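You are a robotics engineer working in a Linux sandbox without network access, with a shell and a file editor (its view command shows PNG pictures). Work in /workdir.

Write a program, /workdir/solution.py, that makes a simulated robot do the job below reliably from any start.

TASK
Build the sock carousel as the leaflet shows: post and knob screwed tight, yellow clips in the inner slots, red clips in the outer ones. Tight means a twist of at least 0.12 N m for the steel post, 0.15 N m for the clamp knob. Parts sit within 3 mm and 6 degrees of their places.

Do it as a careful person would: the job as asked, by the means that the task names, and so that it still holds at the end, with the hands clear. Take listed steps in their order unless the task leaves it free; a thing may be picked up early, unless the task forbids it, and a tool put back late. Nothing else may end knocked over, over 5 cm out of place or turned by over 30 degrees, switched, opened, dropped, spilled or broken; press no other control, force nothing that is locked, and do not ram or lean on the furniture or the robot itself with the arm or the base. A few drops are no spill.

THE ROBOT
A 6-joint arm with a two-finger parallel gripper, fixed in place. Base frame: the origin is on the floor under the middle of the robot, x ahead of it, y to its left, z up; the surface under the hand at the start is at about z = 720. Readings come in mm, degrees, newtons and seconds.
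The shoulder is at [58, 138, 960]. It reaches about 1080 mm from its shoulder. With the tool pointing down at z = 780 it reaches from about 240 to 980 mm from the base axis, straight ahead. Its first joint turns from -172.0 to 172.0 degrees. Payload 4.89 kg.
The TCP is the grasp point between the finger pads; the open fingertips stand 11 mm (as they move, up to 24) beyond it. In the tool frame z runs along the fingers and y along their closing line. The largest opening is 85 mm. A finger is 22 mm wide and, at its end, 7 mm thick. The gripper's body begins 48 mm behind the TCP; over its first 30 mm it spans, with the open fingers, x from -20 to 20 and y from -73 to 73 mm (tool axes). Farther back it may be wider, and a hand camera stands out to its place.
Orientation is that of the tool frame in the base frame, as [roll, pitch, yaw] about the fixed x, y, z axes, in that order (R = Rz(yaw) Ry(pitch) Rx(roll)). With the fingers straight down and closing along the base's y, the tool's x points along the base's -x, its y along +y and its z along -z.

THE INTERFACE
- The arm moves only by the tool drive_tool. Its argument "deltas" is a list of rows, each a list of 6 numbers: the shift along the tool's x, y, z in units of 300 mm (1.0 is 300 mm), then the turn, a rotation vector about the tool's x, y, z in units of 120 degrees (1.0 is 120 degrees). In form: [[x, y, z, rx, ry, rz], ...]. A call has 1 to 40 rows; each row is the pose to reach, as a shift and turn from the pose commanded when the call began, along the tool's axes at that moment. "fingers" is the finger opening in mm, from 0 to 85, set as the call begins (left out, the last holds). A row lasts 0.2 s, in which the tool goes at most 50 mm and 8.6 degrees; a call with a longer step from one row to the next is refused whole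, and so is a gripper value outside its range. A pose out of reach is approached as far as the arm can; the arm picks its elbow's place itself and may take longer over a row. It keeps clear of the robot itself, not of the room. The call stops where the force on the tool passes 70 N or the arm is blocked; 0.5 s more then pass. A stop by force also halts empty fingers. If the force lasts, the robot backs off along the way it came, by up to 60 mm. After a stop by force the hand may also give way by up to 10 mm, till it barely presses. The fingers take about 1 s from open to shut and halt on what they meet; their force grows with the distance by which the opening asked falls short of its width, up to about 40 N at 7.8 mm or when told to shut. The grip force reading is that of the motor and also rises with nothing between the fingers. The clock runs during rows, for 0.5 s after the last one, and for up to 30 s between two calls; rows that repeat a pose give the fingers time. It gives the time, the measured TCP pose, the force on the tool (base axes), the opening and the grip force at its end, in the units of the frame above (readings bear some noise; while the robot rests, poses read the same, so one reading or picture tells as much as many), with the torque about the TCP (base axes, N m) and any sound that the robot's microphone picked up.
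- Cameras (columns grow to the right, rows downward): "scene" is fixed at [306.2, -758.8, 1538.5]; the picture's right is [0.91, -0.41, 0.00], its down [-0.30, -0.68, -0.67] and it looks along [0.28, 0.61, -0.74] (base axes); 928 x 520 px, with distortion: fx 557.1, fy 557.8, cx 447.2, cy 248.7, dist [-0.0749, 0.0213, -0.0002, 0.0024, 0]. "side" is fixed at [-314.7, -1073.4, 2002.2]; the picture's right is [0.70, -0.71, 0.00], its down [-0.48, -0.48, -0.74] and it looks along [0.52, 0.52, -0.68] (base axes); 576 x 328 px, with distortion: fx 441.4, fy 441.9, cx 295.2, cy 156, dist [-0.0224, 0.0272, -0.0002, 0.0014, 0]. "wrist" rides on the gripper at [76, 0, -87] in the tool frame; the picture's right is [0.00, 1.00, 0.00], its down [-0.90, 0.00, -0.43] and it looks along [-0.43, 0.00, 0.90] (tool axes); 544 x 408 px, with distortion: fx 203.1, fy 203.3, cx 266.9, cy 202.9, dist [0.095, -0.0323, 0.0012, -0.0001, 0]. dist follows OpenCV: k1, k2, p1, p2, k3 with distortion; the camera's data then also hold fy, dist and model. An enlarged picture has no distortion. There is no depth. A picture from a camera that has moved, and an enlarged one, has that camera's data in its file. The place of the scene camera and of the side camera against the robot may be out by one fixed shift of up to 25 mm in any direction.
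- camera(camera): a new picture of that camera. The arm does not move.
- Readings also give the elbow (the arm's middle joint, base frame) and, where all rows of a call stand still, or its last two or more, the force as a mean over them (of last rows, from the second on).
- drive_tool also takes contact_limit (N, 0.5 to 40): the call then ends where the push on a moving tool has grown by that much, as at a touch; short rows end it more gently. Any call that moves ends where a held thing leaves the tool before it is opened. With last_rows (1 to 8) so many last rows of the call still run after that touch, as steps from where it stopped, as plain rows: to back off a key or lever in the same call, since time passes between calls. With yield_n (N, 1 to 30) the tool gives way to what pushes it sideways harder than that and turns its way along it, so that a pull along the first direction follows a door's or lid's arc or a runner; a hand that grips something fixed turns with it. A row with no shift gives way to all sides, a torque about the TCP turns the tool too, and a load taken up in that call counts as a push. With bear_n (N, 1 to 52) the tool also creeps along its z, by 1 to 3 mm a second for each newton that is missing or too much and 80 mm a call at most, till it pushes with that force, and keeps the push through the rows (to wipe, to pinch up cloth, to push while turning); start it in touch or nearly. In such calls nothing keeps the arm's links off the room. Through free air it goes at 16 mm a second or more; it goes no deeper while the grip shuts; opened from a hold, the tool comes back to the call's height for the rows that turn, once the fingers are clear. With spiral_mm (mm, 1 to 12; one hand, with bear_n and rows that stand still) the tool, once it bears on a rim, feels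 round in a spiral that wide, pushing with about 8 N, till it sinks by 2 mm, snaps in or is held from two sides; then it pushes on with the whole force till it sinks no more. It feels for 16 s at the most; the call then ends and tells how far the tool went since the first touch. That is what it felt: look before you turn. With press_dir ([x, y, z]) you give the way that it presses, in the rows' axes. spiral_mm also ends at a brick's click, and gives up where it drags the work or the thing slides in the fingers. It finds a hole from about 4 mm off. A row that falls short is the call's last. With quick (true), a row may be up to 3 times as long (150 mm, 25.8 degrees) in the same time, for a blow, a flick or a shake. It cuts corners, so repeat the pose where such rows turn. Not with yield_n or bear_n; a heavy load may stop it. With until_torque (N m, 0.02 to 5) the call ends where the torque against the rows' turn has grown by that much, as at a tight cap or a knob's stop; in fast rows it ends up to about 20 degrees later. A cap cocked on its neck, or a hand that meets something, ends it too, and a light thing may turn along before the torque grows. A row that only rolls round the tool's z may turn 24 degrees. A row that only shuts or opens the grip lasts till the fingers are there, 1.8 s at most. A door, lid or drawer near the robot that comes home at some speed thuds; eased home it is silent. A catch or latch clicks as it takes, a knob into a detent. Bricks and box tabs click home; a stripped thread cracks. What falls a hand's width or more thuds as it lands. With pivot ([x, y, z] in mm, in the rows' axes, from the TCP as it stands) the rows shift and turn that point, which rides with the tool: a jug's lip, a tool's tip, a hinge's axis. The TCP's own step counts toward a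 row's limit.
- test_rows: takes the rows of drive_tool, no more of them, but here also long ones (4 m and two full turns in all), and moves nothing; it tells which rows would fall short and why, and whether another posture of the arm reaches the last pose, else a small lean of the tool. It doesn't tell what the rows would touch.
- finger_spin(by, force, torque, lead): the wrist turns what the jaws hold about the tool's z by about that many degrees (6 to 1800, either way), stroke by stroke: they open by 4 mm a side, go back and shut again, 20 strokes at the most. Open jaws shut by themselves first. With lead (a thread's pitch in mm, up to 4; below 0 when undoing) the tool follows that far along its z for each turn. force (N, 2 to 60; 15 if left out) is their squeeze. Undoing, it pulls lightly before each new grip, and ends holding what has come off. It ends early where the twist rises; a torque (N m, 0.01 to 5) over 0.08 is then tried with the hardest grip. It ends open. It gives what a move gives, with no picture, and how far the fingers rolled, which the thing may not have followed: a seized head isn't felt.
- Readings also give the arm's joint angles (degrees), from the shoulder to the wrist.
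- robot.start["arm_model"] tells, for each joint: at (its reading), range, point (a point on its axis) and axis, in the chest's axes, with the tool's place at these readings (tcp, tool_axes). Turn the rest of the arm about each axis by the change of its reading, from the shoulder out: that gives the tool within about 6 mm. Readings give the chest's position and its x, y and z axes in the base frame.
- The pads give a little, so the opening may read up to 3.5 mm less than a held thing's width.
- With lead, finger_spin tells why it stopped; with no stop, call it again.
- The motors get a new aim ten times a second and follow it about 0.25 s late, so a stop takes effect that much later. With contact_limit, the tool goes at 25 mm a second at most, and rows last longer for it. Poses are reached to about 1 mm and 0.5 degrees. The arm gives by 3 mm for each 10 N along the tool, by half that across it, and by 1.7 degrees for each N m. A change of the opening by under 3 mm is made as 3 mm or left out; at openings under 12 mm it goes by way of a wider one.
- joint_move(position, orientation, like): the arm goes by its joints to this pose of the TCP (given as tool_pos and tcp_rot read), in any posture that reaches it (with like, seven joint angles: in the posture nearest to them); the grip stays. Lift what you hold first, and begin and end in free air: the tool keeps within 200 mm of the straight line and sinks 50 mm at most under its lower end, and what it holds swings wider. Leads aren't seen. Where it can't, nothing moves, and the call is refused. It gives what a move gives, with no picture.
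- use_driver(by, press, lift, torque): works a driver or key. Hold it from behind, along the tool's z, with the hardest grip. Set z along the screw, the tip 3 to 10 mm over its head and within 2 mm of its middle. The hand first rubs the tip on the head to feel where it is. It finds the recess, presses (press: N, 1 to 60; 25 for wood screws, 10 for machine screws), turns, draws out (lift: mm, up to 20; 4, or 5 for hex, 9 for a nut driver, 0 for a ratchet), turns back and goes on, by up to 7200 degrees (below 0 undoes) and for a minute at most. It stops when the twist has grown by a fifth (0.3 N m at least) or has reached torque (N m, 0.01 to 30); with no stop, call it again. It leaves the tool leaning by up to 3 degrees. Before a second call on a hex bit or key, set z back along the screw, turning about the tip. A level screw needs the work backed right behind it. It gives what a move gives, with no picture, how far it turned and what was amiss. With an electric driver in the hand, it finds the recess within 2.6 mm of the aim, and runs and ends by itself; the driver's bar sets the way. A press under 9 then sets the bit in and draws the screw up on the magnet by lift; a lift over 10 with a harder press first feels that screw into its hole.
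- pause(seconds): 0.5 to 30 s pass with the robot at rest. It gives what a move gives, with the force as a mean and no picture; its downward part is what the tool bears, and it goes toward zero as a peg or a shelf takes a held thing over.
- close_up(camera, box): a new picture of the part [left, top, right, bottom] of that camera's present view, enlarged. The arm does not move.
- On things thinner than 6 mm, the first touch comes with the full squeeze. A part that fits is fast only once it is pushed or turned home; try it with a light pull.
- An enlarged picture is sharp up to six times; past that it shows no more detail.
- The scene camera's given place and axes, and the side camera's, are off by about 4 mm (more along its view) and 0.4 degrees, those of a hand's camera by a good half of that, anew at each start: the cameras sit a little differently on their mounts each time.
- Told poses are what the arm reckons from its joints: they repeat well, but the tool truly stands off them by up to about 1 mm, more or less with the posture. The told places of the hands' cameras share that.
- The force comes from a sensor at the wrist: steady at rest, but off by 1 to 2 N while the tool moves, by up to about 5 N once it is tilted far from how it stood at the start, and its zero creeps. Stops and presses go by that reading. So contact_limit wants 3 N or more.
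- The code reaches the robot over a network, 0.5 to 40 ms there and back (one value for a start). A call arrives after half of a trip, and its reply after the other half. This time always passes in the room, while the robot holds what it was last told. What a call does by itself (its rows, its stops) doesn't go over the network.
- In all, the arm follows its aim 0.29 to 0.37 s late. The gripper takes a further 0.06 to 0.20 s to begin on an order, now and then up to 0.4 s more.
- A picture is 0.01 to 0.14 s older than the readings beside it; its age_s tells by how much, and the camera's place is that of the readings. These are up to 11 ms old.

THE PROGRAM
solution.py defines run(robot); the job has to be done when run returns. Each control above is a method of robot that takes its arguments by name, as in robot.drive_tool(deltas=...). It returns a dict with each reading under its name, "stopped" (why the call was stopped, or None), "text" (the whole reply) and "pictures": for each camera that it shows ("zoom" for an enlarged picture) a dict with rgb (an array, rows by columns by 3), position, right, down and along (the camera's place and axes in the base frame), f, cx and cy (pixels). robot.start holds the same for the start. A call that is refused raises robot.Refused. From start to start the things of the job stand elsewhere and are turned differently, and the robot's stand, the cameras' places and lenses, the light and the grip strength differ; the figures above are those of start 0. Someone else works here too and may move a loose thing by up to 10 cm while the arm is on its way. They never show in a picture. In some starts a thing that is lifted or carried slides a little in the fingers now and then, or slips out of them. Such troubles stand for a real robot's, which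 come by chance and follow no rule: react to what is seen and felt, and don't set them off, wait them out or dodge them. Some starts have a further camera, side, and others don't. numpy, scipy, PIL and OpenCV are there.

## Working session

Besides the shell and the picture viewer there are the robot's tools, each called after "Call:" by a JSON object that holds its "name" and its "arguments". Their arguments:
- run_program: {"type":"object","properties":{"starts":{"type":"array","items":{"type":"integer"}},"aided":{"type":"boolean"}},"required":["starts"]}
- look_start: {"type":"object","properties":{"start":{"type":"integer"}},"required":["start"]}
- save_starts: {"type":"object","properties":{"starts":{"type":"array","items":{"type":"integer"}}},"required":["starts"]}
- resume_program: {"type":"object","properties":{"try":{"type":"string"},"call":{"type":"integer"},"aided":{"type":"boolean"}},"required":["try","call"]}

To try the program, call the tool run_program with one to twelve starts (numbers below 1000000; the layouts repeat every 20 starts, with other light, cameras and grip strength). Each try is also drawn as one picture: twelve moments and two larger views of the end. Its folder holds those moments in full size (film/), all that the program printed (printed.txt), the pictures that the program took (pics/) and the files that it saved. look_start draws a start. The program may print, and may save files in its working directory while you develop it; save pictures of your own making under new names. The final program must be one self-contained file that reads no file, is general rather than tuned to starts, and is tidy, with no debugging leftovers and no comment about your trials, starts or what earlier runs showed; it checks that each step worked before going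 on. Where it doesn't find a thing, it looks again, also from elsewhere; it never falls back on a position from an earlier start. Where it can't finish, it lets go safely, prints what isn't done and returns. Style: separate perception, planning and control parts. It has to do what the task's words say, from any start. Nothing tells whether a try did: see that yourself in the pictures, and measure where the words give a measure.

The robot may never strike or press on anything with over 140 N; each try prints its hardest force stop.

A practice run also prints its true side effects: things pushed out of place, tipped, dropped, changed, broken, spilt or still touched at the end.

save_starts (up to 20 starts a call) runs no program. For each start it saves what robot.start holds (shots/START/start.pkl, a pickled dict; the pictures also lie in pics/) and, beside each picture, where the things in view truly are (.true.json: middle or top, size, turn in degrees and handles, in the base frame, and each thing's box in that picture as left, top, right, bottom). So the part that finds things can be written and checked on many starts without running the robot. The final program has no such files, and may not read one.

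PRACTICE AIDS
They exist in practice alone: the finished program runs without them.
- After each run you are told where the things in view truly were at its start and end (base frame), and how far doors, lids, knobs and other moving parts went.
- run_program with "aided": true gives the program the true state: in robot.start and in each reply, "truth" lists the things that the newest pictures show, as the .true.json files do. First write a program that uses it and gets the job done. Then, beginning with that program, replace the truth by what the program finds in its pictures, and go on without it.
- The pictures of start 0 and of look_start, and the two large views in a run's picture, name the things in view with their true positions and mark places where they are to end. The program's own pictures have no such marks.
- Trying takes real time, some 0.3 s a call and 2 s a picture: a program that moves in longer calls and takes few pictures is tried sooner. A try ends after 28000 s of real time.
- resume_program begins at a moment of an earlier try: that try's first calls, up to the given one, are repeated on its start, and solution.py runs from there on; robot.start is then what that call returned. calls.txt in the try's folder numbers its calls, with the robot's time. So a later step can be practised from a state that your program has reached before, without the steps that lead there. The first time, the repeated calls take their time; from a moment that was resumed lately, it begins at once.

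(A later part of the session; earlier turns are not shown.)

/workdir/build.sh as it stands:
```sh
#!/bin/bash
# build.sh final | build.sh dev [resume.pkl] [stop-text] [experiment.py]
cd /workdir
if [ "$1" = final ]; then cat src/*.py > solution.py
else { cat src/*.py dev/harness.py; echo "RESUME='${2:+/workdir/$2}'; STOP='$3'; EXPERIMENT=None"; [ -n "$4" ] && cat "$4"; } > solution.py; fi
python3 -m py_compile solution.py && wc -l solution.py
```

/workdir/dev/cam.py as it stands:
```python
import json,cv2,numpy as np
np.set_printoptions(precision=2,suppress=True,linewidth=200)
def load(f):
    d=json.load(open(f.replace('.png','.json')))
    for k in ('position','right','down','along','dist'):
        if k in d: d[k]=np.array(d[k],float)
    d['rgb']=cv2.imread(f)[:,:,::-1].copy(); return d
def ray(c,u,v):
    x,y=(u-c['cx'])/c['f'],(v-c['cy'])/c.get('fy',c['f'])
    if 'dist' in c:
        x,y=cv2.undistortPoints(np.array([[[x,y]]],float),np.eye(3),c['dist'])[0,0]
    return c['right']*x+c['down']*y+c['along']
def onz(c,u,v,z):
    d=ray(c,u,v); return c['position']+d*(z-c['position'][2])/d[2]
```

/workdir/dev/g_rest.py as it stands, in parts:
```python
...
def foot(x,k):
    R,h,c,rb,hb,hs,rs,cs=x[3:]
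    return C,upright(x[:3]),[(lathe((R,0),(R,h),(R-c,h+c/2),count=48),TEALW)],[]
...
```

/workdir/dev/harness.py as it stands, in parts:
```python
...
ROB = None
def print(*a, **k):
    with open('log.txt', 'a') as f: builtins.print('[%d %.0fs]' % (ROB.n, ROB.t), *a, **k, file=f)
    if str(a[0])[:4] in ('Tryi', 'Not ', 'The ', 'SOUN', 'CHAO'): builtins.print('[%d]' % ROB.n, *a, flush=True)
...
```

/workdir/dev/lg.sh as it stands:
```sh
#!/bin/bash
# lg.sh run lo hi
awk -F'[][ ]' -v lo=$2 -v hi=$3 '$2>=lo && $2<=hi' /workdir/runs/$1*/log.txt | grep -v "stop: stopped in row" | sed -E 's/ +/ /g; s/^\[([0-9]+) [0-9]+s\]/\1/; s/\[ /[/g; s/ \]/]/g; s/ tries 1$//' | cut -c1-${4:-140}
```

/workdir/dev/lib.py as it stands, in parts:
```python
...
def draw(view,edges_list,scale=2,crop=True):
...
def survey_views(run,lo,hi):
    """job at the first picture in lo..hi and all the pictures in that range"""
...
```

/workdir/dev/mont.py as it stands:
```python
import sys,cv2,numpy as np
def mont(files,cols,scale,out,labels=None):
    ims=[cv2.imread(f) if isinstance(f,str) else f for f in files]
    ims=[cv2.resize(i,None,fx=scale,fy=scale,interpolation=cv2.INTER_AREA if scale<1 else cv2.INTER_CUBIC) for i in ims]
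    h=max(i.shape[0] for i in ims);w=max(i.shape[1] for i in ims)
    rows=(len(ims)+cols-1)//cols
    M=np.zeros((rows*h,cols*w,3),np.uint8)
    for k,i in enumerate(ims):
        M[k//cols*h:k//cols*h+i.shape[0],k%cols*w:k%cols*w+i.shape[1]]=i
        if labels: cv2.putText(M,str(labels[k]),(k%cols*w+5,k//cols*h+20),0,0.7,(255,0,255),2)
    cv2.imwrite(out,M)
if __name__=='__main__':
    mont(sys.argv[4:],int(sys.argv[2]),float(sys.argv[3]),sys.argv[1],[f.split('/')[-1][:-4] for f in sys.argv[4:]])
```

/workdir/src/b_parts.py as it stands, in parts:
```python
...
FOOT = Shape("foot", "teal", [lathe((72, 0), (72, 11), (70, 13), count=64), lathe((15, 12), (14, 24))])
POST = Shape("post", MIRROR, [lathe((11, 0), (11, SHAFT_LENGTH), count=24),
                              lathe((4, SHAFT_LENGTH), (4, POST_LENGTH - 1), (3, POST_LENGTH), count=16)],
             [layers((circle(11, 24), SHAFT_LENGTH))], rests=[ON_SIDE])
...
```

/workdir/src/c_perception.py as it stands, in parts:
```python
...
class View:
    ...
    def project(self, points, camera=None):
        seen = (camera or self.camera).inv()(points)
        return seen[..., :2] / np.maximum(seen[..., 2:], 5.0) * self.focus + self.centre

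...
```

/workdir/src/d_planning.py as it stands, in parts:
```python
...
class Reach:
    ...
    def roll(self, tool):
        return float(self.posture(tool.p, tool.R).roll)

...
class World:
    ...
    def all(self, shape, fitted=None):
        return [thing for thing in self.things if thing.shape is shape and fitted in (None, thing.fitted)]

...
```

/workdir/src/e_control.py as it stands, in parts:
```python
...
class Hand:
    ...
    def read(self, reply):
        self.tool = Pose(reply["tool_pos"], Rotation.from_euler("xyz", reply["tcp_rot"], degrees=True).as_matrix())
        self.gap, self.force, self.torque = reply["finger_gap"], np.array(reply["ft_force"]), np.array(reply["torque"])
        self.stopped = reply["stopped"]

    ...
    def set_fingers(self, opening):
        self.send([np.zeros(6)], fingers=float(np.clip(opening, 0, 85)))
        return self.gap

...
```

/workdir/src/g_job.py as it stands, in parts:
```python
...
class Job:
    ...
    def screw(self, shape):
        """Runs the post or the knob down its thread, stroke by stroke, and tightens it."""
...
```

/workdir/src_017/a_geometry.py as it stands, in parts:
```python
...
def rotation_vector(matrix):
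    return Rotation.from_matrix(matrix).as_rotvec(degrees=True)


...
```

```bash
cd /workdir && grep -c "asked 70.*ran" runs/021_start64/log.txt runs/021_start63/log.txt; dev/lg.sh 021_start64 395 500 170 | head -40; dev/lg.sh 021_start63 258 300 | head -20; grep -n "finger_force\|grip" runs/021_start64/calls.txt | head -3; sed -n 108,114p runs/021_start64/calls.txt | cut -c1-200
```

```text
runs/021_start64/log.txt:36
runs/021_start63/log.txt:20
397 roll asked 70 off by -0.1 ran T [-0.16 -0.12 0.17] F [-0.9 1.1 0.8]
401 roll asked 324 off by 38.2 MET after 2.4 T [-0.03 -0.09 -0.19] F [0. 0.7 1.1]
404 roll asked 70 off by -0.4 ran T [-0.01 -0.16 0.16] F [-1.3 0.1 0.4]
408 roll asked 324 off by 37.1 MET after 1.3 T [-0.06 -0.08 -0.15] F [-0.3 0.5 0.6]
411 roll asked 70 off by -0.4 ran T [-0.14 -0.18 0.18] F [-1.4 1.1 0.2]
415 roll asked 324 off by 36.6 MET after 0.9 T [-0.1 -0.04 -0.15] F [0. 0.9 0.3]
418 roll asked 70 off by -0.7 ran T [-0.08 -0.11 0.18] F [-1. 0.5 0.4]
423 Trying again, since the post does not come tight.
447 stock True {'hub': 1, 'arm': 5, 'knob': 1, 'yellow clip': 5, 'red clip': 5, 'cover': 1} 5.6s level 719.2
448 UNSEEN hub sup 0.00 n0 shift [0. 0. 0.] turn [0. 0. 0.] tries 8
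450 UNSEEN hub sup 0.03 n457 shift [0.5 -0.4 -0.4] turn [0.2 -0.1 0.8] tries 7
452 UNSEEN hub sup 0.01 n451 shift [-0.5 1.2 -0.2] turn [-0.6 -0.3 0.7] tries 7
454 move err [-1.45 2.79 40.19] F [-3.9 6.2 2.5] gap 35.2
457 Trying again, since the post does not come tight.
481 stock True {'hub': 1, 'arm': 5, 'knob': 1, 'yellow clip': 5, 'red clip': 5, 'cover': 1} 6.0s level 719.2
482 UNSEEN hub sup 0.00 n0 shift [0. 0. 0.] turn [0. 0. 0.] tries 8
484 UNSEEN hub sup 0.02 n445 shift [0. -1.6 0.3] turn [0.7 -0.1 3.4] tries 7
486 UNSEEN hub sup 0.01 n456 shift [-0.1 1.1 0.3] turn [-0.6 -0.1 1.] tries 7
488 move err [-1.55 1.79 37.99] F [-5.5 6.2 3.3] gap 32.9
491 Trying again, since the post does not come tight.
258 roll asked 324 off by 51.2 MET after 15.1 T [0.06 0.04 -0.06] F [0.2 -0.4 0.6]
261 roll asked 70 off by -0.6 ran T [0.05 -0.02 0.23] F [0.8 -3.3 0.4]
265 roll asked 324 off by 39.5 MET after 3.4 T [0.02 0.02 -0.21] F [0.1 0.2 -0.3]
268 roll asked 70 off by -0.0 ran T [0.05 -0.11 0.13] F [3.1 -0.3 0.1]
272 roll asked 324 off by 39.0 MET after 3.0 T [0.12 0.05 -0.2] F [0.1 -0.6 -0.5]
275 roll asked 70 off by -0.0 ran T [0.1 0.08 0.11] F [0.8 -0.6 0.4]
279 roll asked 324 off by 38.7 MET after 2.6 T [0.12 0.03 -0.19] F [0.4 -0.4 0.5]
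282 roll asked 70 off by -0.0 ran T [0.09 0. 0.14] F [3.4 -0.3 -0.3]
286 roll asked 324 off by 38.7 MET after 2.8 T [0.14 -0.02 -0.2] F [0. -0.7 0.3]
289 roll asked 70 off by -0.4 ran T [0.02 -0.11 0.14] F [-0.7 -0.1 0.5]
293 roll asked 324 off by 51.2 MET after 15.2 T [0.07 -0.01 -0.06] F [-0.1 -0.5 0.1]
296 roll asked 70 off by -0.5 ran T [0.09 -0.07 0.24] F [4.2 0.1 0.1]
299 STEP fit the hub
299 route hub [589.2 61.1 718.2] yaw 12.4 tilt 0.1 cost 0.3 at [0. 0. 29.] lean 0/0 j6 -5/15 open 72 0.1s
108 222.5 s drive_tool
109 223.8 s drive_tool
110 227.0 s drive_tool
111 228.1 s drive_tool
112 229.3 s drive_tool
113 240.6 s drive_tool
114 241.7 s drive_tool
```

```bash
cd /workdir && ls runs/021_start64/ck* | head -5; cat > exp/slip.py <<'EOF'
def EXPERIMENT(job):
    hand,mover,reach=job.hand,job.mover,job.world.reach
    P=lambda *a: builtins.print(*a,flush=True)
    def tighten(torque,opening):
        if reach.roll(hand.tool)>0: hand.roll(-reach.roll(hand.tool)-100)
        P('rest',hand.torque); hand.set_fingers(0); P('shut',hand.torque,hand.force,ROB.last['finger_force'],hand.gap)
        for k in range(6):
            hand.roll(5,step=2); P(k,hand.torque,hand.force)
        hand.set_fingers(opening); hand.set_fingers(0)
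        for lim in (0.16,0.2,0.24,0.28):
            R=hand.tool.R; r=hand.roll(20,step=1,until_torque=lim); P(lim,r,rotation_vector(R.T@hand.tool.R)[2].round(1),hand.torque)
            hand.set_fingers(opening); hand.set_fingers(0)
        r=ROB.finger_spin(by=60,force=60,torque=0.3,lead=1.25); P(r['text'][:600]); hand.read(r)
        return True
    job.tighten=tighten
    job.screw(POST)
EOF
./build.sh dev runs/021_start64/ck0090.pkl "" exp/slip.py
```

```text
runs/021_start64/ck0000.pkl
runs/021_start64/ck0032.pkl
runs/021_start64/ck0052.pkl
runs/021_start64/ck0076.pkl
runs/021_start64/ck0090.pkl
2200 solution.py
```

Call:
{"name": "resume_program", "arguments": {"try": "021_start64", "call": 90}}

```text
start 64: the program ran to its end; ended at 266 s after 45 calls; force stops 0; side effects: none; picture: runs/022_start64/film.png
truly, at the start (base frame, mm): carousel foot middle [758.0, -163.0, 738.0], turned 66.0 degrees; pocketed hub middle [577.0, 103.0, 736.0], turned 80.0 degrees; white carousel arm middle [563.0, 9.0, 726.0], turned 2.0 degrees; white carousel arm middle [741.0, 6.0, 726.0], turned -10.0 degrees; white carousel arm middle [764.0, 279.0, 742.0], turned -82.0 degrees; white carousel arm middle [539.0, 274.0, 741.0], turned 69.0 degrees; white carousel arm middle [870.0, 127.0, 726.0], turned 85.0 degrees; round hub cover middle [608.0, -209.0, 725.0], turned -11.0 degrees; yellow sock clip middle [571.0, -335.0, 764.0], turned -88.0 degrees; yellow sock clip middle [621.0, -333.0, 764.0], turned -88.0 degrees; yellow sock clip middle [671.0, -331.0, 764.0], turned -88.0 degrees; yellow sock clip middle [721.0, -329.0, 764.0], turned -88.0 degrees; yellow sock clip middle [771.0, -327.0, 764.0], turned -88.0 degrees; red sock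 clip middle [569.0, -400.0, 764.0], turned -91.0 degrees; red sock clip middle [619.0, -401.0, 764.0], turned -91.0 degrees; red sock clip middle [669.0, -402.0, 764.0], turned -91.0 degrees
truly, at the end (base frame, mm): carousel foot middle [706.0, -119.0, 738.0], turned 66.0 degrees; pocketed hub middle [577.0, 103.0, 736.0], turned 80.0 degrees; white carousel arm middle [563.0, 9.0, 726.0], turned 2.0 degrees; white carousel arm middle [741.0, 6.0, 726.0], turned -10.0 degrees; white carousel arm middle [764.0, 279.0, 742.0], turned -82.0 degrees; white carousel arm middle [539.0, 274.0, 741.0], turned 69.0 degrees; white carousel arm middle [870.0, 127.0, 726.0], turned 85.0 degrees; round hub cover middle [666.0, 248.0, 731.0], turned 31.0 degrees; yellow sock clip middle [571.0, -335.0, 764.0], turned -88.0 degrees; yellow sock clip middle [621.0, -333.0, 764.0], turned -88.0 degrees; yellow sock clip middle [671.0, -331.0, 764.0], turned -88.0 degrees; yellow sock clip middle [721.0, -329.0, 764.0], turned -88.0 degrees; yellow sock clip middle [771.0, -327.0, 764.0], turned -88.0 degrees; red sock clip middle [569.0, -400.0, 764.0], turned -91.0 degrees; red sock clip middle [619.0, -401.0, 764.0], turned -91.0 degrees; red sock clip middle [669.0, -402.0, 764.0], turned -91.0 degrees
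rest [ 0.03 -0.04  0.  ]
shut [ 0.02 -0.1  -0.01] [-0.8  0.1 -0.4] 21.3 21.6
0 [-0.06 -0.02  0.2 ] [-0.3  0.4 -0.3]
1 [-0.15 -0.12  0.22] [-0.8  0.8  0.3]
2 [-0.21 -0.05  0.25] [-0.4  1.3 -0.3]
3 [-0.02 -0.04  0.19] [-0.3  0.   0. ]
4 [-0.15 -0.2   0.15] [-1.5  1.   0.5]
5 [-0.1  -0.1   0.07] [-0.7  0.6  0.6]
0.16 False 4.1 [-0.07 -0.15 -0.07]
0.2 False 0.8 [-0.1  -0.1  -0.22]
0.24 False 1.3 [-0.1  -0.06 -0.14]
0.28 False 2.7 [-0.15 -0.08 -0.04]
time_s: 263.9
tool_pos: [705.9, -118.6, 882.5]
tcp_rot: [179.6, -0.1, 85.9]
ft_force: [0.1, 0.4, -0.3]
mean force: [0.02, 0.6, -0.33]
torque: [-0.07, 0.02, -0.01]
finger_gap: 33.1
finger_force: 0.1
joint angles: [-22.3, 29.3, 0.0, 92.5, 122.2, 89.7, 71.8]
elbow: [254.8, -72.1, 1331.0]
chest position: [-0.0, -0.1, 960.0]
chest axes: [[1.0, 0.0, 0.0], [0.0, 1.0, 0.0], [0.0, 0.0, 1.0]]
fingers rolled: 60.0
strokes: 1
```

```bash
cd /workdir && dev/lg.sh 021_start60 80 335 150 | grep -v "find_turn" | head -90
```

```text
81 STEP fit the hub
81 route hub [439.9 -103.8 719.1] yaw 51.0 tilt 0.0 cost 0.3 at [0. 0. 29.] lean 0/0 j6 -11/3 open 72 0.1s
83 loose hub sup 0.99 n468 shift [0.3 0.3 0.6] turn [0. 0.1 0.2]
84 move err [0.02 0.32 0.23] F [0.5 0.8 0.1] gap 72.0
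87 Trying again, since the hub has left the fingers.
111 stock True {'arm': 5, 'cover': 1, 'knob': 1, 'yellow clip': 5, 'red clip': 5, 'hub': 1} 7.1s level 719.5
111 new hub [438.1 -107.4 719.2] yaw -13.1 tilt 0.1
111 route hub [438.1 -107.4 719.2] yaw -13.1 tilt 0.1 cost 0.3 at [0. 0. 29.] lean 0/0 j6 -8/15 open 72 0.0s
113 loose hub sup 0.99 n466 shift [0.2 0.1 0.4] turn [0. -0. 0.]
114 move err [-0.94 -0.19 -0.1] F [0.4 0.5 0.9] gap 72.5
117 Trying again, since the hub has left the fingers.
141 stock True {'arm': 5, 'cover': 1, 'knob': 1, 'yellow clip': 5, 'red clip': 5, 'hub': 1} 8.0s level 719.5
141 new hub [442.6 -106.8 719.5] yaw -13.4 tilt 0.1
141 route hub [442.6 -106.8 719.5] yaw -13.4 tilt 0.1 cost 0.3 at [0. 0. 29.] lean 0/0 j6 -7/15 open 72 0.0s
143 loose hub sup 0.99 n466 shift [0.6 0.4 0.1] turn [-0. 0.1 0.1]
144 move err [-0.15 0.4 -0.62] F [0.1 0. 0.5] gap 72.0
147 held hub sup 0.98 n465 shift [-0. -0.7 0.3] turn [-0.1 -0.4 -0.2]
148 CHAOS drop hub share 0.89 at [661. -129. 986.]
149 SOUND heard: thud
150 Trying again, since the hub has left the fingers.
174 stock True {'arm': 5, 'cover': 1, 'knob': 1, 'yellow clip': 5, 'red clip': 5, 'hub': 1} 7.8s level 719.5
174 new hub [681.7 -317.9 748.3] yaw 60.8 tilt 89.8
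175 UNSEEN hub sup 0.00 n0 shift [0. 0. 0.] turn [0. 0. 0.] tries 8
177 UNSEEN hub sup 0.02 n452 shift [-0.5 -0.6 -0.5] turn [0.9 -1.3 1.5] tries 7
179 UNSEEN hub sup 0.04 n454 shift [0. -0.2 -1.2] turn [-0.3 0.4 2.7] tries 7
179 route hub [681.7 -317.9 748.3] yaw 60.8 tilt 89.8 cost 6.0 at [4. 15. 18.] lean 15/15 j6 -3/106 open 72 VIA [421. -600. 748.5] yaw -90.0 tilt 90.0
181 loose hub sup 0.99 n200 shift [0.3 0.3 -0.1] turn [0. 0.1 -0.1]
182 move err [-0.24 0.97 0.21] F [0.5 0.7 0.4] gap 72.5
185 held hub sup 0.91 n187 shift [0.3 -1.4 -2.9] turn [0.6 0.9 0.1]
187 held hub sup 0.93 n177 shift [0.1 -1.2 -0.3] turn [-0.2 0. 0.1]
189 move err [0.28 0.2 1.83] F [-0.3 0.4 0.2] gap 57.5
192 route hub [421.4 -599.8 747.9] yaw -90.4 tilt 90.3 cost 9.9 at [0. 9. 23.] lean 30/60 j6 -81/22 open 72 0.0s
194 loose hub sup 0.98 n456 shift [-0.1 -0.7 0.5] turn [-28.6 0.5 -0.2] tries 5
194 route hub [421.3 -600.6 748.4] yaw -90.5 tilt 90.0 cost 9.9 at [5. 8. 23.] lean 30/60 j6 -81/-27 open 72 0.0s
196 loose hub sup 0.98 n455 shift [0.1 -0.1 0.1] turn [-0.2 -0. -0.1]
197 move err [0.26 1.27 0.95] F [1.2 0.6 1.5] gap 70.8
200 held hub sup 0.91 n494 shift [-0.3 -0.9 -1.7] turn [0.4 -0.1 0.2]
200 WAIT shifted [0. 0. 0.] lean 60
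202 held hub sup 0.89 n519 shift [0. 0.3 -0.4] turn [-0.1 -0. -0.1]
202 UNSEEN post's top sup 0.00 n0 shift [0. 0. 0.] turn [0. 0. 0.] tries 4
202 Trying again, since the post is not where it was.
205 held hub sup 0.87 n490 shift [-0.3 -1.4 -0.1] turn [-0. 0.1 0.1]
207 move err [0.01 -0.08 2.45] F [0.5 -1. 1.6] gap 57.5
234 stock True {'arm': 5, 'cover': 1, 'knob': 1, 'yellow clip': 5, 'red clip': 5, 'hub': 1} 6.2s level 719.5
235 UNSEEN hub sup 0.00 n0 shift [0. 0. 0.] turn [0. 0. 0.] tries 8
237 UNSEEN hub sup 0.01 n454 shift [-0.7 -0.5 -0.4] turn [0.7 -0.8 2.8] tries 7
239 UNSEEN hub sup 0.03 n460 shift [-0.2 -0.1 0.2] turn [-0.5 0.3 2.6] tries 7
239 route hub [389.9 -600.6 719.5] yaw 150.0 tilt 0.2 cost 0.3 at [0. 0. 29.] lean 0/0 j6 2/9 open 72 0.0s
241 loose hub sup 0.96 n468 shift [0.3 0.4 0.] turn [0.1 0.2 -0.]
242 move err [0.02 0.48 0.15] F [0. 0.4 0.5] gap 72.5
245 held hub sup 0.97 n461 shift [-0.3 -0.9 -0.3] turn [-0.1 -0.2 0.]
246 SOUND heard: thud
247 Trying again, since the hub has left the fingers.
271 stock True {'arm': 5, 'cover': 1, 'knob': 1, 'yellow clip': 5, 'red clip': 5, 'hub': 1} 7.9s level 719.5
271 new hub [423.6 -509.2 751.2] yaw 0.2 tilt 179.9
272 UNSEEN hub sup 0.00 n0 shift [0. 0. 0.] turn [0. 0. 0.] tries 8
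274 UNSEEN hub sup 0.02 n453 shift [-0.2 -1. -1.2] turn [0.4 -0.2 2.2] tries 7
276 UNSEEN hub sup 0.03 n460 shift [-0.4 0.1 -0.4] turn [-0.7 0.1 1.6] tries 7
276 route hub [423.6 -509.2 751.2] yaw 0.2 tilt 179.9 cost 12.0 at [0. 11. 7.] lean 45/45 j6 13/-125 open 72 VIA [376.1 -608. 748.5] yaw 120.0 tilt 90
278 loose hub sup 0.94 n200 shift [-0. 0.2 0.2] turn [-0.1 0.2 0.3]
279 move err [0.27 0.77 0.58] F [-1.2 -2. -0.5] gap 72.0
282 held hub sup 0.90 n181 shift [-0.3 -0.8 -0.1] turn [0.3 -0.3 0.4]
284 held hub sup 0.88 n186 shift [-0.7 -0.6 -1.8] turn [-0.1 0.2 -0.1]
286 move err [-0.03 -0.32 2.1] F [0.3 -0.7 0.8] gap 57.5
289 route hub [376.1 -608.3 748.1] yaw 120.1 tilt 90.0 cost 9.9 at [0. 9. 23.] lean 30/60 j6 88/22 open 72 0.0s
291 loose hub sup 0.99 n455 shift [-0.5 1.1 0.3] turn [6.3 3.7 -0.2]
291 route hub [375.7 -607.2 748.4] yaw 119.9 tilt 90.1 cost 10.3 at [0. 9. 23.] lean 31/60 j6 88/22 open 72 0.0s
293 loose hub sup 0.99 n454 shift [-0.1 -0.1 0.2] turn [0.1 0. 0.]
294 move err [0.52 0.83 0.38] F [0.5 0.6 0.3] gap 70.8
297 held hub sup 0.93 n491 shift [0.4 -0.6 -1.1] turn [-0.1 0.5 0.2]
297 WAIT shifted [0. 0. 0.] lean 61
299 held hub sup 0.93 n516 shift [-0.8 -1.4 -0.4] turn [0.2 0.1 0.1]
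299 UNSEEN post's top sup 0.00 n0 shift [0. 0. 0.] turn [0. 0. 0.] tries 4
299 Trying again, since the post is not where it was.
301 held hub sup 0.87 n485 shift [0.2 -0.5 -0.3] turn [-0. 0.2 -0.]
303 move err [-0.26 0.13 2.07] F [0.3 -1. 1.8] gap 57.5
330 stock True {'arm': 5, 'cover': 1, 'knob': 1, 'yellow clip': 5, 'red clip': 5, 'hub': 1} 5.3s level 719.5
331 UNSEEN hub sup 0.00 n0 shift [0. 0. 0.] turn [0. 0. 0.] tries 8
333 UNSEEN hub sup 0.02 n457 shift [0.1 0. -0.7] turn [0.1 -0.5 0.8] tries 7
335 UNSEEN hub sup 0.03 n458 shift [0.2 0. -0.7] turn [-0.7 0.2 2.3] tries 7
335 route hub [389.9 -600.5 719.4] yaw 120.0 tilt 0.2 cost 0.3 at [0. 0. 29.] lean 0/0 j6 17/-6 open 72 0.0s
```

```bash
cd /workdir && dev/lg.sh 021_start60 493 660 150 | grep -v "find_turn\|UNSEEN" | head -50; echo; dev/lg.sh 021_start60 720 880 150 | grep -v "find_turn" | grep -v "^8[0-4]" | head -40
```

```text
493 CHAOS drop knob share 0.19 at [509. -267. 840.]
494 SOUND heard: thud
495 Trying again, since the knob has left the fingers.
519 stock True {'yellow clip': 5, 'red clip': 5, 'knob': 1} 7.9s level 719.5
519 new knob [500.8 -267.8 741.8] yaw 81.8 tilt 180.0
519 route knob [500.8 -267.8 741.8] yaw 81.8 tilt 180.0 None 2.2s
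521 loose knob sup 0.88 n160 shift [0.5 -0.3 0.1] turn [0.3 -0.2 0.1]
521 route knob [501.3 -268.1 741.9] yaw 81.9 tilt 179.7 None 2.1s
521 route knob [501.3 -268.1 741.9] yaw 81.9 tilt 179.7 None 2.2s
521 Trying again, since no knob can be picked up.
545 stock True {'yellow clip': 5, 'red clip': 5, 'knob': 1} 5.9s level 719.5
545 route knob [500.9 -268. 742.1] yaw 81.9 tilt 179.7 None 2.3s
547 loose knob sup 0.89 n164 shift [0.2 0.1 -0.1] turn [0.1 -0.2 0.]
547 route knob [501. -268. 742.] yaw 81.9 tilt 179.4 None 2.5s
547 route knob [501. -268. 742.] yaw 81.9 tilt 179.4 None 2.4s
547 Trying again, since no knob can be picked up.
571 stock True {'yellow clip': 5, 'red clip': 5, 'knob': 1} 5.7s level 719.5
576 route knob [500.7 -267.8 742.4] yaw 81.4 tilt 179.4 None 2.5s
578 loose knob sup 0.81 n158 shift [0.5 -0.3 -0.4] turn [0. 0.1 0.3] tries 3
578 route knob [501.3 -268.1 742.] yaw 81.7 tilt 179.5 None 2.2s
578 route knob [501.3 -268.1 742.] yaw 81.7 tilt 179.5 None 2.2s
578 Trying again, since no knob can be picked up.
602 stock True {'yellow clip': 5, 'red clip': 5, 'knob': 1} 5.8s level 719.5
607 route knob [500.8 -268.1 742.3] yaw 82.0 tilt 179.5 None 2.6s
609 loose knob sup 0.80 n160 shift [0.3 -0.2 -0.3] turn [-0.1 -0. -0.3] tries 3
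609 route knob [501.1 -268.2 742.] yaw 81.7 tilt 179.6 None 2.3s
609 route knob [501.1 -268.2 742.] yaw 81.7 tilt 179.6 None 2.2s
609 Trying again, since no knob can be picked up.
633 stock True {'yellow clip': 5, 'red clip': 5, 'knob': 1} 6.3s level 719.5
638 route knob [500.8 -268. 742.6] yaw 81.9 tilt 179.5 None 2.5s
640 loose knob sup 0.79 n158 shift [0.5 -0.3 -0.5] turn [-0.1 0. -0.2] tries 3
642 anyhow knob sup 0.85 n313 shift [-0. -0.1 0.8] turn [25.9 177.7 1.2] tries 22
643 route knob [501.3 -268.3 720.9] yaw 81.7 tilt 0.5 cost 0.5 at [0. 0. 29.] lean 0/0 j6 16/0 open 47 0.4s
645 loose knob sup 0.88 n180 shift [-0. 0.2 0.] turn [-0.1 0.3 0.3]
646 move err [-0.18 -1.1 -0.6] F [-0.4 -0.2 1.1] gap 47.1
649 held knob sup 0.89 n166 shift [-0.7 0.6 0.6] turn [-0.8 -0.3 0.]
651 held knob sup 0.89 n128 shift [-0.4 -0.2 -0.2] turn [0.2 0.6 -0.1]
651 fitted cover sup 0.97 n149 shift [-0.1 -0.3 0.3] turn [-0. -0. 0.]
653 move err [0.28 -0.12 10.86] F [0.8 -0.5 1.3] gap 34.0
657 fitted knob sup 0.89 n184 shift [0.6 -0.2 0.9] turn [-0.1 0.8 0.2]
657 STEP screw the knob tight
659 move err [-0.07 0.19 -0.38] F [0.3 -0.2 0.5] gap 41.6

721 held yellow clip sup 0.91 n108 shift [-0.3 -0.2 -0.1] turn [-1.8 -0.1 -0.]
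722 CHAOS drop yellow clip share 0.64 at [714. -258. 955.]
723 SOUND heard: thud
724 Trying again, since the yellow clip has left the fingers.
748 stock True {'yellow clip': 5, 'red clip': 5} 7.5s level 719.5
748 new yellow clip [649.8 -300.7 732.5] yaw -117.9 tilt 84.9
748 route yellow clip [649.8 -300.7 732.5] yaw -117.9 tilt 84.9 None 0.1s
748 route yellow clip [612.6 -382.9 790.5] yaw 90.4 tilt 1.7 cost 1.1 at [0. 0. 26.] lean 2/2 j6 43/1 open 32 0.1s
750 loose yellow clip sup 0.92 n122 shift [0.5 0.7 -0.3] turn [-0.2 0.5 0.]
751 move err [-0.85 -0.44 0.64] F [0.3 -0.6 0.1] gap 32.4
754 held yellow clip sup 0.82 n106 shift [1. -1.1 -0.9] turn [-2.9 -0.9 0.1]
756 held yellow clip sup 0.92 n80 shift [-1. -0.8 -0.5] turn [0.3 1.1 -0.2]
756 fitted arm sup 0.97 n246 shift [-0.2 -1. 2.] turn [-0.4 -0.6 -0.4]
758 move err [-0.5 -0.16 1.26] F [0.7 -0.6 1.8] gap 17.9
762 fitted yellow clip sup 0.88 n104 shift [-0.3 0.1 -0.5] turn [0.5 -0.4 -0.3]
762 STEP fit the yellow clip
762 route yellow clip [649.8 -300.7 732.5] yaw -117.9 tilt 84.9 None 0.2s
762 route yellow clip [562.9 -383.2 790.1] yaw 91.9 tilt 1.6 cost 1.1 at [0. 0. 26.] lean 2/0 j6 38/-41 open 32 0.2s
764 loose yellow clip sup 0.91 n122 shift [0.1 0.6 -0.2] turn [-0.2 0.9 -1.4]
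765 move err [0.04 -0.18 -0.57] F [0.4 -0.8 -0.8] gap 32.9
768 held yellow clip sup 0.88 n107 shift [-0.3 -0.9 -0.2] turn [-2.1 0.4 0.1]
769 SOUND heard: thud
770 Trying again, since the yellow clip has left the fingers.
794 stock False {'yellow clip': 3, 'red clip': 5} 7.9s level 719.5
851 held yellow clip sup 0.88 n102 shift [-0.4 -1.3 0.5] turn [-3.2 0.1 0.1]
853 held yellow clip sup 0.83 n76 shift [-0.4 0. -0.2] turn [-0.1 0.1 -0.3]
853 fitted arm sup 0.97 n269 shift [-0.2 0.3 0.3] turn [0.2 0.1 -0.2]
855 move err [0.53 -0.25 2.02] F [0.4 -0.8 1.3] gap 17.9
859 fitted yellow clip sup 0.88 n106 shift [0.8 -0.6 -0.9] turn [-0. -0.1 0.3]
859 STEP fit the yellow clip
859 route yellow clip [463.3 -383.4 788.7] yaw 90.2 tilt 1.3 cost 1.2 at [0. 0. 26.] lean 1/1 j6 32/-64 open 32 0.1s
861 loose yellow clip sup 0.91 n125 shift [0. 0.6 1.1] turn [-0.3 0.7 -0.1]
862 move err [0.04 0.44 0.4] F [0.2 -0.4 0.4] gap 32.9
865 held yellow clip sup 0.88 n105 shift [-0.2 -2.1 -3.5] turn [-2.4 -0. 0.1]
867 held yellow clip sup 0.87 n82 shift [-1. -1.7 -1.2] turn [-1.2 0.9 -0.1]
867 fitted arm sup 0.99 n251 shift [-0.2 -0.5 1.2] turn [0.3 -0.3 -0.2]
869 move err [0.4 0.32 0.82] F [0.4 -0.2 1.1] gap 17.9
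873 fitted yellow clip sup 0.95 n103 shift [0.5 0.1 -0.6] turn [-0.1 -0.3 0.]
873 STEP fit the yellow clip
873 Trying again, since no yellow clip can be picked up.
```

```bash
cd /workdir && dev/lg.sh 021_start63 514 587 150 | grep -v "find_turn" | head -24; echo; dev/lg.sh 021_start63 588 805 150 | grep -v "find_turn" | grep -v "^6[2-7]"| head -50
```

```text
514 CHAOS drop yellow clip share 0.43 at [737. -284. 1054.]
515 SOUND heard: thud
516 Trying again, since the yellow clip has left the fingers.
540 stock True {'yellow clip': 3, 'red clip': 5} 8.0s level 718.9
540 new yellow clip [735.3 -284.6 788.6] yaw 93.3 tilt 0.1
540 route yellow clip [735.3 -284.6 788.6] yaw 93.3 tilt 0.1 cost 2.4 at [-4. 0. 30.] lean 10/10 j6 50/39 open 32 0.2s
542 loose yellow clip sup 0.86 n101 shift [1.1 1.2 -2.6] turn [-0.1 -0. -0.1]
543 move err [0.1 -0.53 0.28] F [0.1 0.2 0.3] gap 32.0
546 held yellow clip sup 0.90 n96 shift [-0.2 -0.9 -3.2] turn [-0.7 -0.9 0.2]
548 held yellow clip sup 0.92 n71 shift [0.2 0.2 0.5] turn [0.1 -0.3 -0.2]
548 fitted arm sup 0.99 n226 shift [0.1 -1.2 0.2] turn [0.1 -0.1 -0.]
550 move err [0.92 -0.08 2.98] F [-0.7 -0.9 2.1] gap 17.9
554 fitted yellow clip sup 0.84 n100 shift [0.7 0.2 1.1] turn [0.2 0. -0.3]
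554 STEP fit the yellow clip
554 route yellow clip [592.3 -323. 788.5] yaw 87.8 tilt 0.1 cost 1.3 at [0. 0. 26.] lean 0/0 j6 49/-64 open 32 0.2s
556 loose yellow clip sup 0.89 n119 shift [0.6 0.4 1.] turn [-0.1 0. 0.3]
557 move err [0.18 -0.1 -0.16] F [0.2 -0.1 0.8] gap 33.1
560 held yellow clip sup 0.86 n141 shift [-0.8 -0.9 -0.8] turn [-1.6 -0.8 -0.3]
562 held yellow clip sup 0.96 n74 shift [-2. 0.3 0.] turn [-1. 0.9 -0.3]
562 fitted arm sup 0.99 n244 shift [-0.1 -0.9 0.3] turn [0.1 -0.1 0.4]
564 move err [-0.29 -0.12 2.37] F [0.3 -0.7 1.4] gap 17.9
568 fitted yellow clip sup 0.97 n102 shift [-0.4 -0.1 0.2] turn [-0.2 -0.4 0.8]
568 STEP fit the yellow clip
568 route yellow clip [542.6 -321.1 788.3] yaw 88.1 tilt 0.5 cost 1.3 at [0. 0. 26.] lean 0/0 j6 45/65 open 32 0.1s

588 CHAOS drop red clip share 0.72 at [784. -260. 976.]
589 SOUND heard: thud
590 Trying again, since the red clip has left the fingers.
614 stock True {'red clip': 5} 8.7s level 718.9
614 new red clip [694.6 -283.3 727.7] yaw -78.7 tilt 86.5
614 route red clip [694.6 -283.3 727.7] yaw -78.7 tilt 86.5 None 0.1s
614 route red clip [643.5 -411.3 788.6] yaw -88.8 tilt 0.4 cost 1.1 at [0. 0. 26.] lean 0/1 j6 43/1 open 32 0.1s
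616 loose red clip sup 0.95 n119 shift [0.8 0.1 0.5] turn [-0. -0.3 -0.9]
617 move err [0.45 -0.01 0.42] F [-0.3 -0.1 0.5] gap 31.6
681 carried to [678.39 -99.88 718.14]
681 CARRY [678.39 -99.88 718.14] -> [645. -30. 718.95] over 0 knob
683 fitted knob sup 0.86 n178 shift [-0.2 -0.4 0.8] turn [0. 0. 0.2]
684 move err [0.09 0.26 0.27] F [0.3 -0.2 0.9] gap 48.4
691 carried to [678.83 -100.04 718.14]
691 CARRY [678.83 -100.04 718.14] -> [645. -30. 718.95] over 0 knob
693 fitted knob sup 0.84 n182 shift [0. -0.3 0.9] turn [-0. 0. 0.3]
694 move err [-0.02 0.48 0.37] F [-0.2 -0.3 0.9] gap 48.0
701 Trying again, since the foot is not where it was.
725 stock True {'red clip': 1} 6.3s level 718.9
725 route red clip [696.6 -283.3 726.2] yaw 102.2 tilt 84.3 None 0.1s
727 loose red clip sup 0.70 n173 shift [3.1 1.3 -2.7] turn [2.3 -0.2 -0.3] tries 5
729 anyhow red clip sup 0.75 n306 shift [-3.2 -0.8 4.2] turn [4.4 1.3 -0.3] tries 10
730 route red clip [696.5 -282.8 727.6] yaw 101.6 tilt 84.6 None 0.1s
730 CARRY [679.1 -90.1 718.14] -> [660. -30. 718.95] over 0 knob
732 fitted knob sup 0.83 n181 shift [0.5 -0.2 0.8] turn [0. 0. -0.1]
733 move err [0.25 0.31 0.27] F [-0.3 0.4 0.6] gap 47.2
740 carried to [680.04 -89. 718.14]
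740 CARRY [680.04 -89. 718.14] -> [660. -30. 718.95] over 0 knob
742 fitted knob sup 0.84 n185 shift [-0.3 -0.6 0.7] turn [0. 0. 0.1]
743 move err [0.01 0.22 0.17] F [-0.2 -0.5 0.5] gap 45.6
750 carried to [679.18 -88.66 718.14]
750 CARRY [679.18 -88.66 718.14] -> [660. -30. 718.95] over 0 knob
752 fitted knob sup 0.84 n182 shift [0.3 -0.7 0.9] turn [0. 0. 0.]
753 move err [0.07 0.17 0.47] F [-0.7 0. 1.3] gap 48.4
760 carried to [678.45 -89.7 718.14]
760 route red clip [696.5 -282.8 727.6] yaw 101.6 tilt 84.6 None 0.1s
760 Trying again, since no red clip can be picked up.
784 stock True {'red clip': 1} 6.3s level 718.9
784 route red clip [696.1 -283.2 727.5] yaw 101.5 tilt 84.5 None 0.1s
786 loose red clip sup 0.79 n177 shift [-0.1 0.4 0.5] turn [0.4 0.5 -0.] tries 5
788 anyhow red clip sup 0.76 n306 shift [0.3 0.1 -0.1] turn [0.4 -0.4 0.] tries 10
789 route red clip [696.3 -282.7 727.9] yaw 101.5 tilt 84.6 None 0.1s
789 CARRY [678.45 -89.7 718.14] -> [660. -30. 718.95] over 0 knob
791 fitted knob sup 0.86 n184 shift [0.4 -0.4 0.8] turn [0. 0. -0.]
792 move err [-0.1 0.12 -0.63] F [0.2 0. 0.8] gap 47.2
799 Trying again, since the foot is not where it was.
```

```bash
cd /workdir && dev/lg.sh 021_start60 794 850 150 | grep -v "find_turn" | head -30; ls runs/021_start68/film | tail -4; python3 - <<'EOF'
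exec(open('/workdir/dev/lib.py').read())
ims=[]
for run,lo,hi in (('021_start60',771,794),('021_start68',307,330),('021_start76',387,410)):
    job,views=survey_views(run,lo,hi); foot=job.world.all(FOOT)[0]
    tgt={'021_start60':(582,-300,758)}.get(run,foot.pose(100*Z))
    vs=sorted(views,key=lambda v:np.linalg.norm(v.project(np.array([tgt]))[0]-v.size/2))[:3]
    ims+=[draw(v,[],1,False) for v in vs]
mont(ims,3,0.9,'/tmp/v/a.png')
EOF
```

```text
794 stock False {'yellow clip': 3, 'red clip': 5} 7.9s level 719.5
812 stock False {'yellow clip': 3, 'red clip': 5} 9.3s level 719.5
813 UNSEEN yellow clip sup 0.00 n0 shift [0. 0. 0.] turn [0. 0. 0.] tries 4
815 UNSEEN yellow clip sup 0.00 n112 shift [0. 0. 0.] turn [0. 0. 0.] tries 3
817 UNSEEN yellow clip sup 0.00 n127 shift [0. 0. 0.] turn [0. 0. 0.] tries 3
818 UNSEEN yellow clip sup 0.00 n42 shift [0. 0. 0.] turn [0. 0. 0.] tries 3
820 UNSEEN yellow clip sup 0.01 n112 shift [1.2 -0.1 0.3] turn [0. 0.2 -0.2] tries 3
822 UNSEEN yellow clip sup 0.00 n119 shift [0. 0. 0.] turn [0. 0. 0.] tries 3
823 UNSEEN yellow clip sup 0.00 n139 shift [0. 0. 0.] turn [0. 0. 0.] tries 3
825 UNSEEN yellow clip sup 0.00 n110 shift [0. 0. 0.] turn [0. 0. 0.] tries 3
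827 UNSEEN yellow clip sup 0.00 n127 shift [0. 0. 0.] turn [0. 0. 0.] tries 3
828 UNSEEN yellow clip sup 0.00 n147 shift [0. 0. 0.] turn [0. 0. 0.] tries 3
830 UNSEEN yellow clip sup 0.00 n127 shift [0. 0. 0.] turn [0. 0. 0.] tries 3
832 UNSEEN yellow clip sup 0.00 n110 shift [0. 0. 0.] turn [0. 0. 0.] tries 3
832 route yellow clip [649.7 -300.9 733.3] yaw -115.8 tilt 84.5 cost 13.9 at [-15. 0. 27.] lean 45/40 j6 55/-51 open 32 0.4s
834 loose yellow clip sup 0.96 n169 shift [0.3 -0.9 0.1] turn [-0.8 0.6 -0.2]
835 move err [-0.99 0.03 0.37] F [-0.6 -2. 0.1] gap 32.4
838 held yellow clip sup 0.87 n166 shift [1. 0.3 0.4] turn [0.1 -0.1 -0.4]
840 held yellow clip sup 0.82 n111 shift [0.1 -1.2 -2.2] turn [-0.1 0.4 0.2]
840 fitted arm sup 0.99 n252 shift [-0.8 -0.5 -0.6] turn [-0. -0.2 0.2]
842 move err [0.38 -0.2 0.85] F [1. -1.2 3.1] gap 17.9
845 fitted yellow clip sup 0.96 n69 shift [0.8 0.1 -0.7] turn [-0. -0.2 0.4]
845 STEP fit the yellow clip
845 route yellow clip [513.1 -383.9 789.5] yaw 90.5 tilt 2.0 cost 1.1 at [0. 0. 26.] lean 2/0 j6 35/42 open 32 0.1s
847 loose yellow clip sup 0.90 n121 shift [0.1 1. 0.2] turn [-0.2 0.6 -0.2]
848 move err [0.09 -0.48 -0.5] F [0.6 -0.9 0.5] gap 32.9
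08_697s.png
09_815s.png
10_955s.png
11_1105s.png
```

View /tmp/v/a.png

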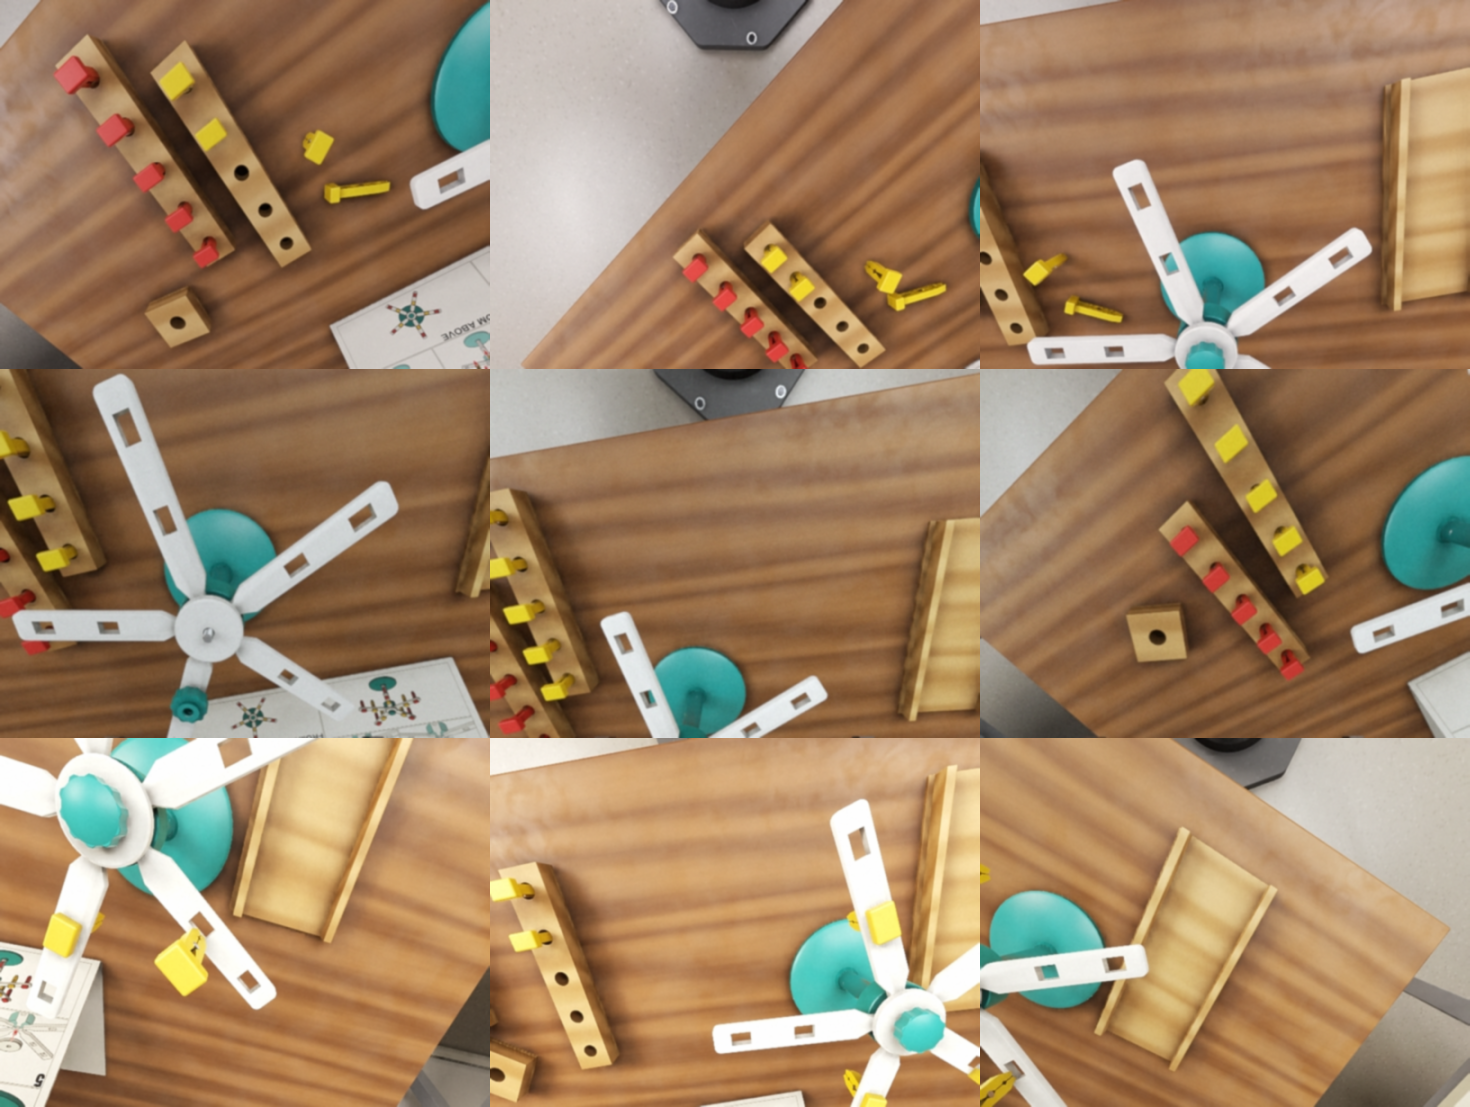

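```bash
cd /workdir && dev/lg.sh 021_start68 160 215 150 | grep -v "route\|anyhow\|loose" | head -24; echo; dev/lg.sh 021_start77 125 170 150 | grep -v "route\|anyhow\|loose" | head -14; python3 - <<'EOF'
exec(open('/workdir/dev/lib.py').read())
fs=[glob.glob(f'/workdir/runs/{r}/o{c:04d}_*.jpg')[0] for r,c in (('021_start68',175),('021_start68',201),('021_start77',137),('020_start50',321))]
mont(fs,2,1.2,'/tmp/v/a.png')
EOF
```

```text
160 held arm sup 0.96 n151 shift [-0.1 -0. 0.] turn [0. -0.1 0.]
163 fitted arm sup 0.99 n330 shift [0.7 0.9 -0.8] turn [-0.7 -0.9 -0.5]
163 STEP fit the arm
169 move err [-0.02 0.51 0.33] F [0.2 -0.4 0.8] gap 38.8
172 held arm sup 0.95 n158 shift [0.8 -0.9 -0.] turn [-0.5 -0.7 0.6]
175 held arm sup 0.96 n126 shift [0.2 -1.3 0.3] turn [-0.1 0.3 -0.2]
175 UNSEEN hub sup 0.62 n69 shift [-2.2 0.2 0.2] turn [-0.1 -0.8 -0.3] tries 7
175 Trying again, since the hub is not where it was.
199 find_turn True 0.3
199 stock True {'cover': 1, 'knob': 1, 'yellow clip': 5, 'red clip': 5} 6.4s level 718.8
201 held arm sup 0.96 n125 shift [-0.1 0.1 -0.5] turn [-0.2 0.2 -0.2]
201 UNSEEN hub sup 0.60 n67 shift [-2.2 0.2 0.2] turn [-0.1 -0.8 -0.9] tries 7
201 Trying again, since the hub is not where it was.
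203 held arm sup 0.97 n146 shift [2.3 -0.5 0.4] turn [-0.3 0.3 -0.]
205 move err [-0.35 -0.17 3.82] F [-0.2 -1.2 0.7] gap 24.0

125 SPIRAL [-2.6 -3.1 -29.] [0.8 -1.2 6.4] time_s: 262.1 tool_pos: [736.9, -14.6, 914.7] tcp_rot: [-179.8, 3.5, 167.0] ft_force: [0.8, -1.2, 6.4] mean
126 held arm sup 0.80 n115 shift [-0.3 -0. -1.7] turn [0.5 2.1 0.]
129 held arm sup 0.88 n128 shift [-0.5 0.4 0.3] turn [0. -0.1 0.]
129 fitted hub sup 0.89 n164 shift [-2.9 -1. -0.2] turn [0.4 -1. 0.6]
131 move err [0.06 0.33 27.8] F [0. -0.2 -0.8] gap 24.1
133 SPIRAL [2. -3.3 -27.8] [-7.3 3.1 7.8] time_s: 287.3 tool_pos: [737.7, -15.7, 914.4] tcp_rot: [179.6, 7.2, 167.2] ft_force: [-7.3, 3.1, 7.8] mean f
134 held arm sup 0.73 n120 shift [-0.2 -0.4 -1.1] turn [0.7 2.8 -0.1] tries 37
137 held arm sup 0.65 n126 shift [-0.3 0.4 -0.8] turn [0.3 1.6 0.1] tries 37
137 UNSEEN hub sup 0.20 n187 shift [0.6 -0.3 0.1] turn [0.1 0.3 1.8] tries 7
137 Trying again, since the hub is not where it was.
161 find_turn True 2.3
161 stock True {'arm': 4, 'cover': 1, 'knob': 1, 'yellow clip': 5, 'red clip': 5} 6.0s level 720.0
163 held arm sup 0.86 n120 shift [-0.9 -0.1 0.3] turn [0.2 0.8 -0.]
163 fitted hub sup 0.93 n179 shift [-1.3 -0.5 -0.1] turn [-0.1 -0.1 0.1]
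```

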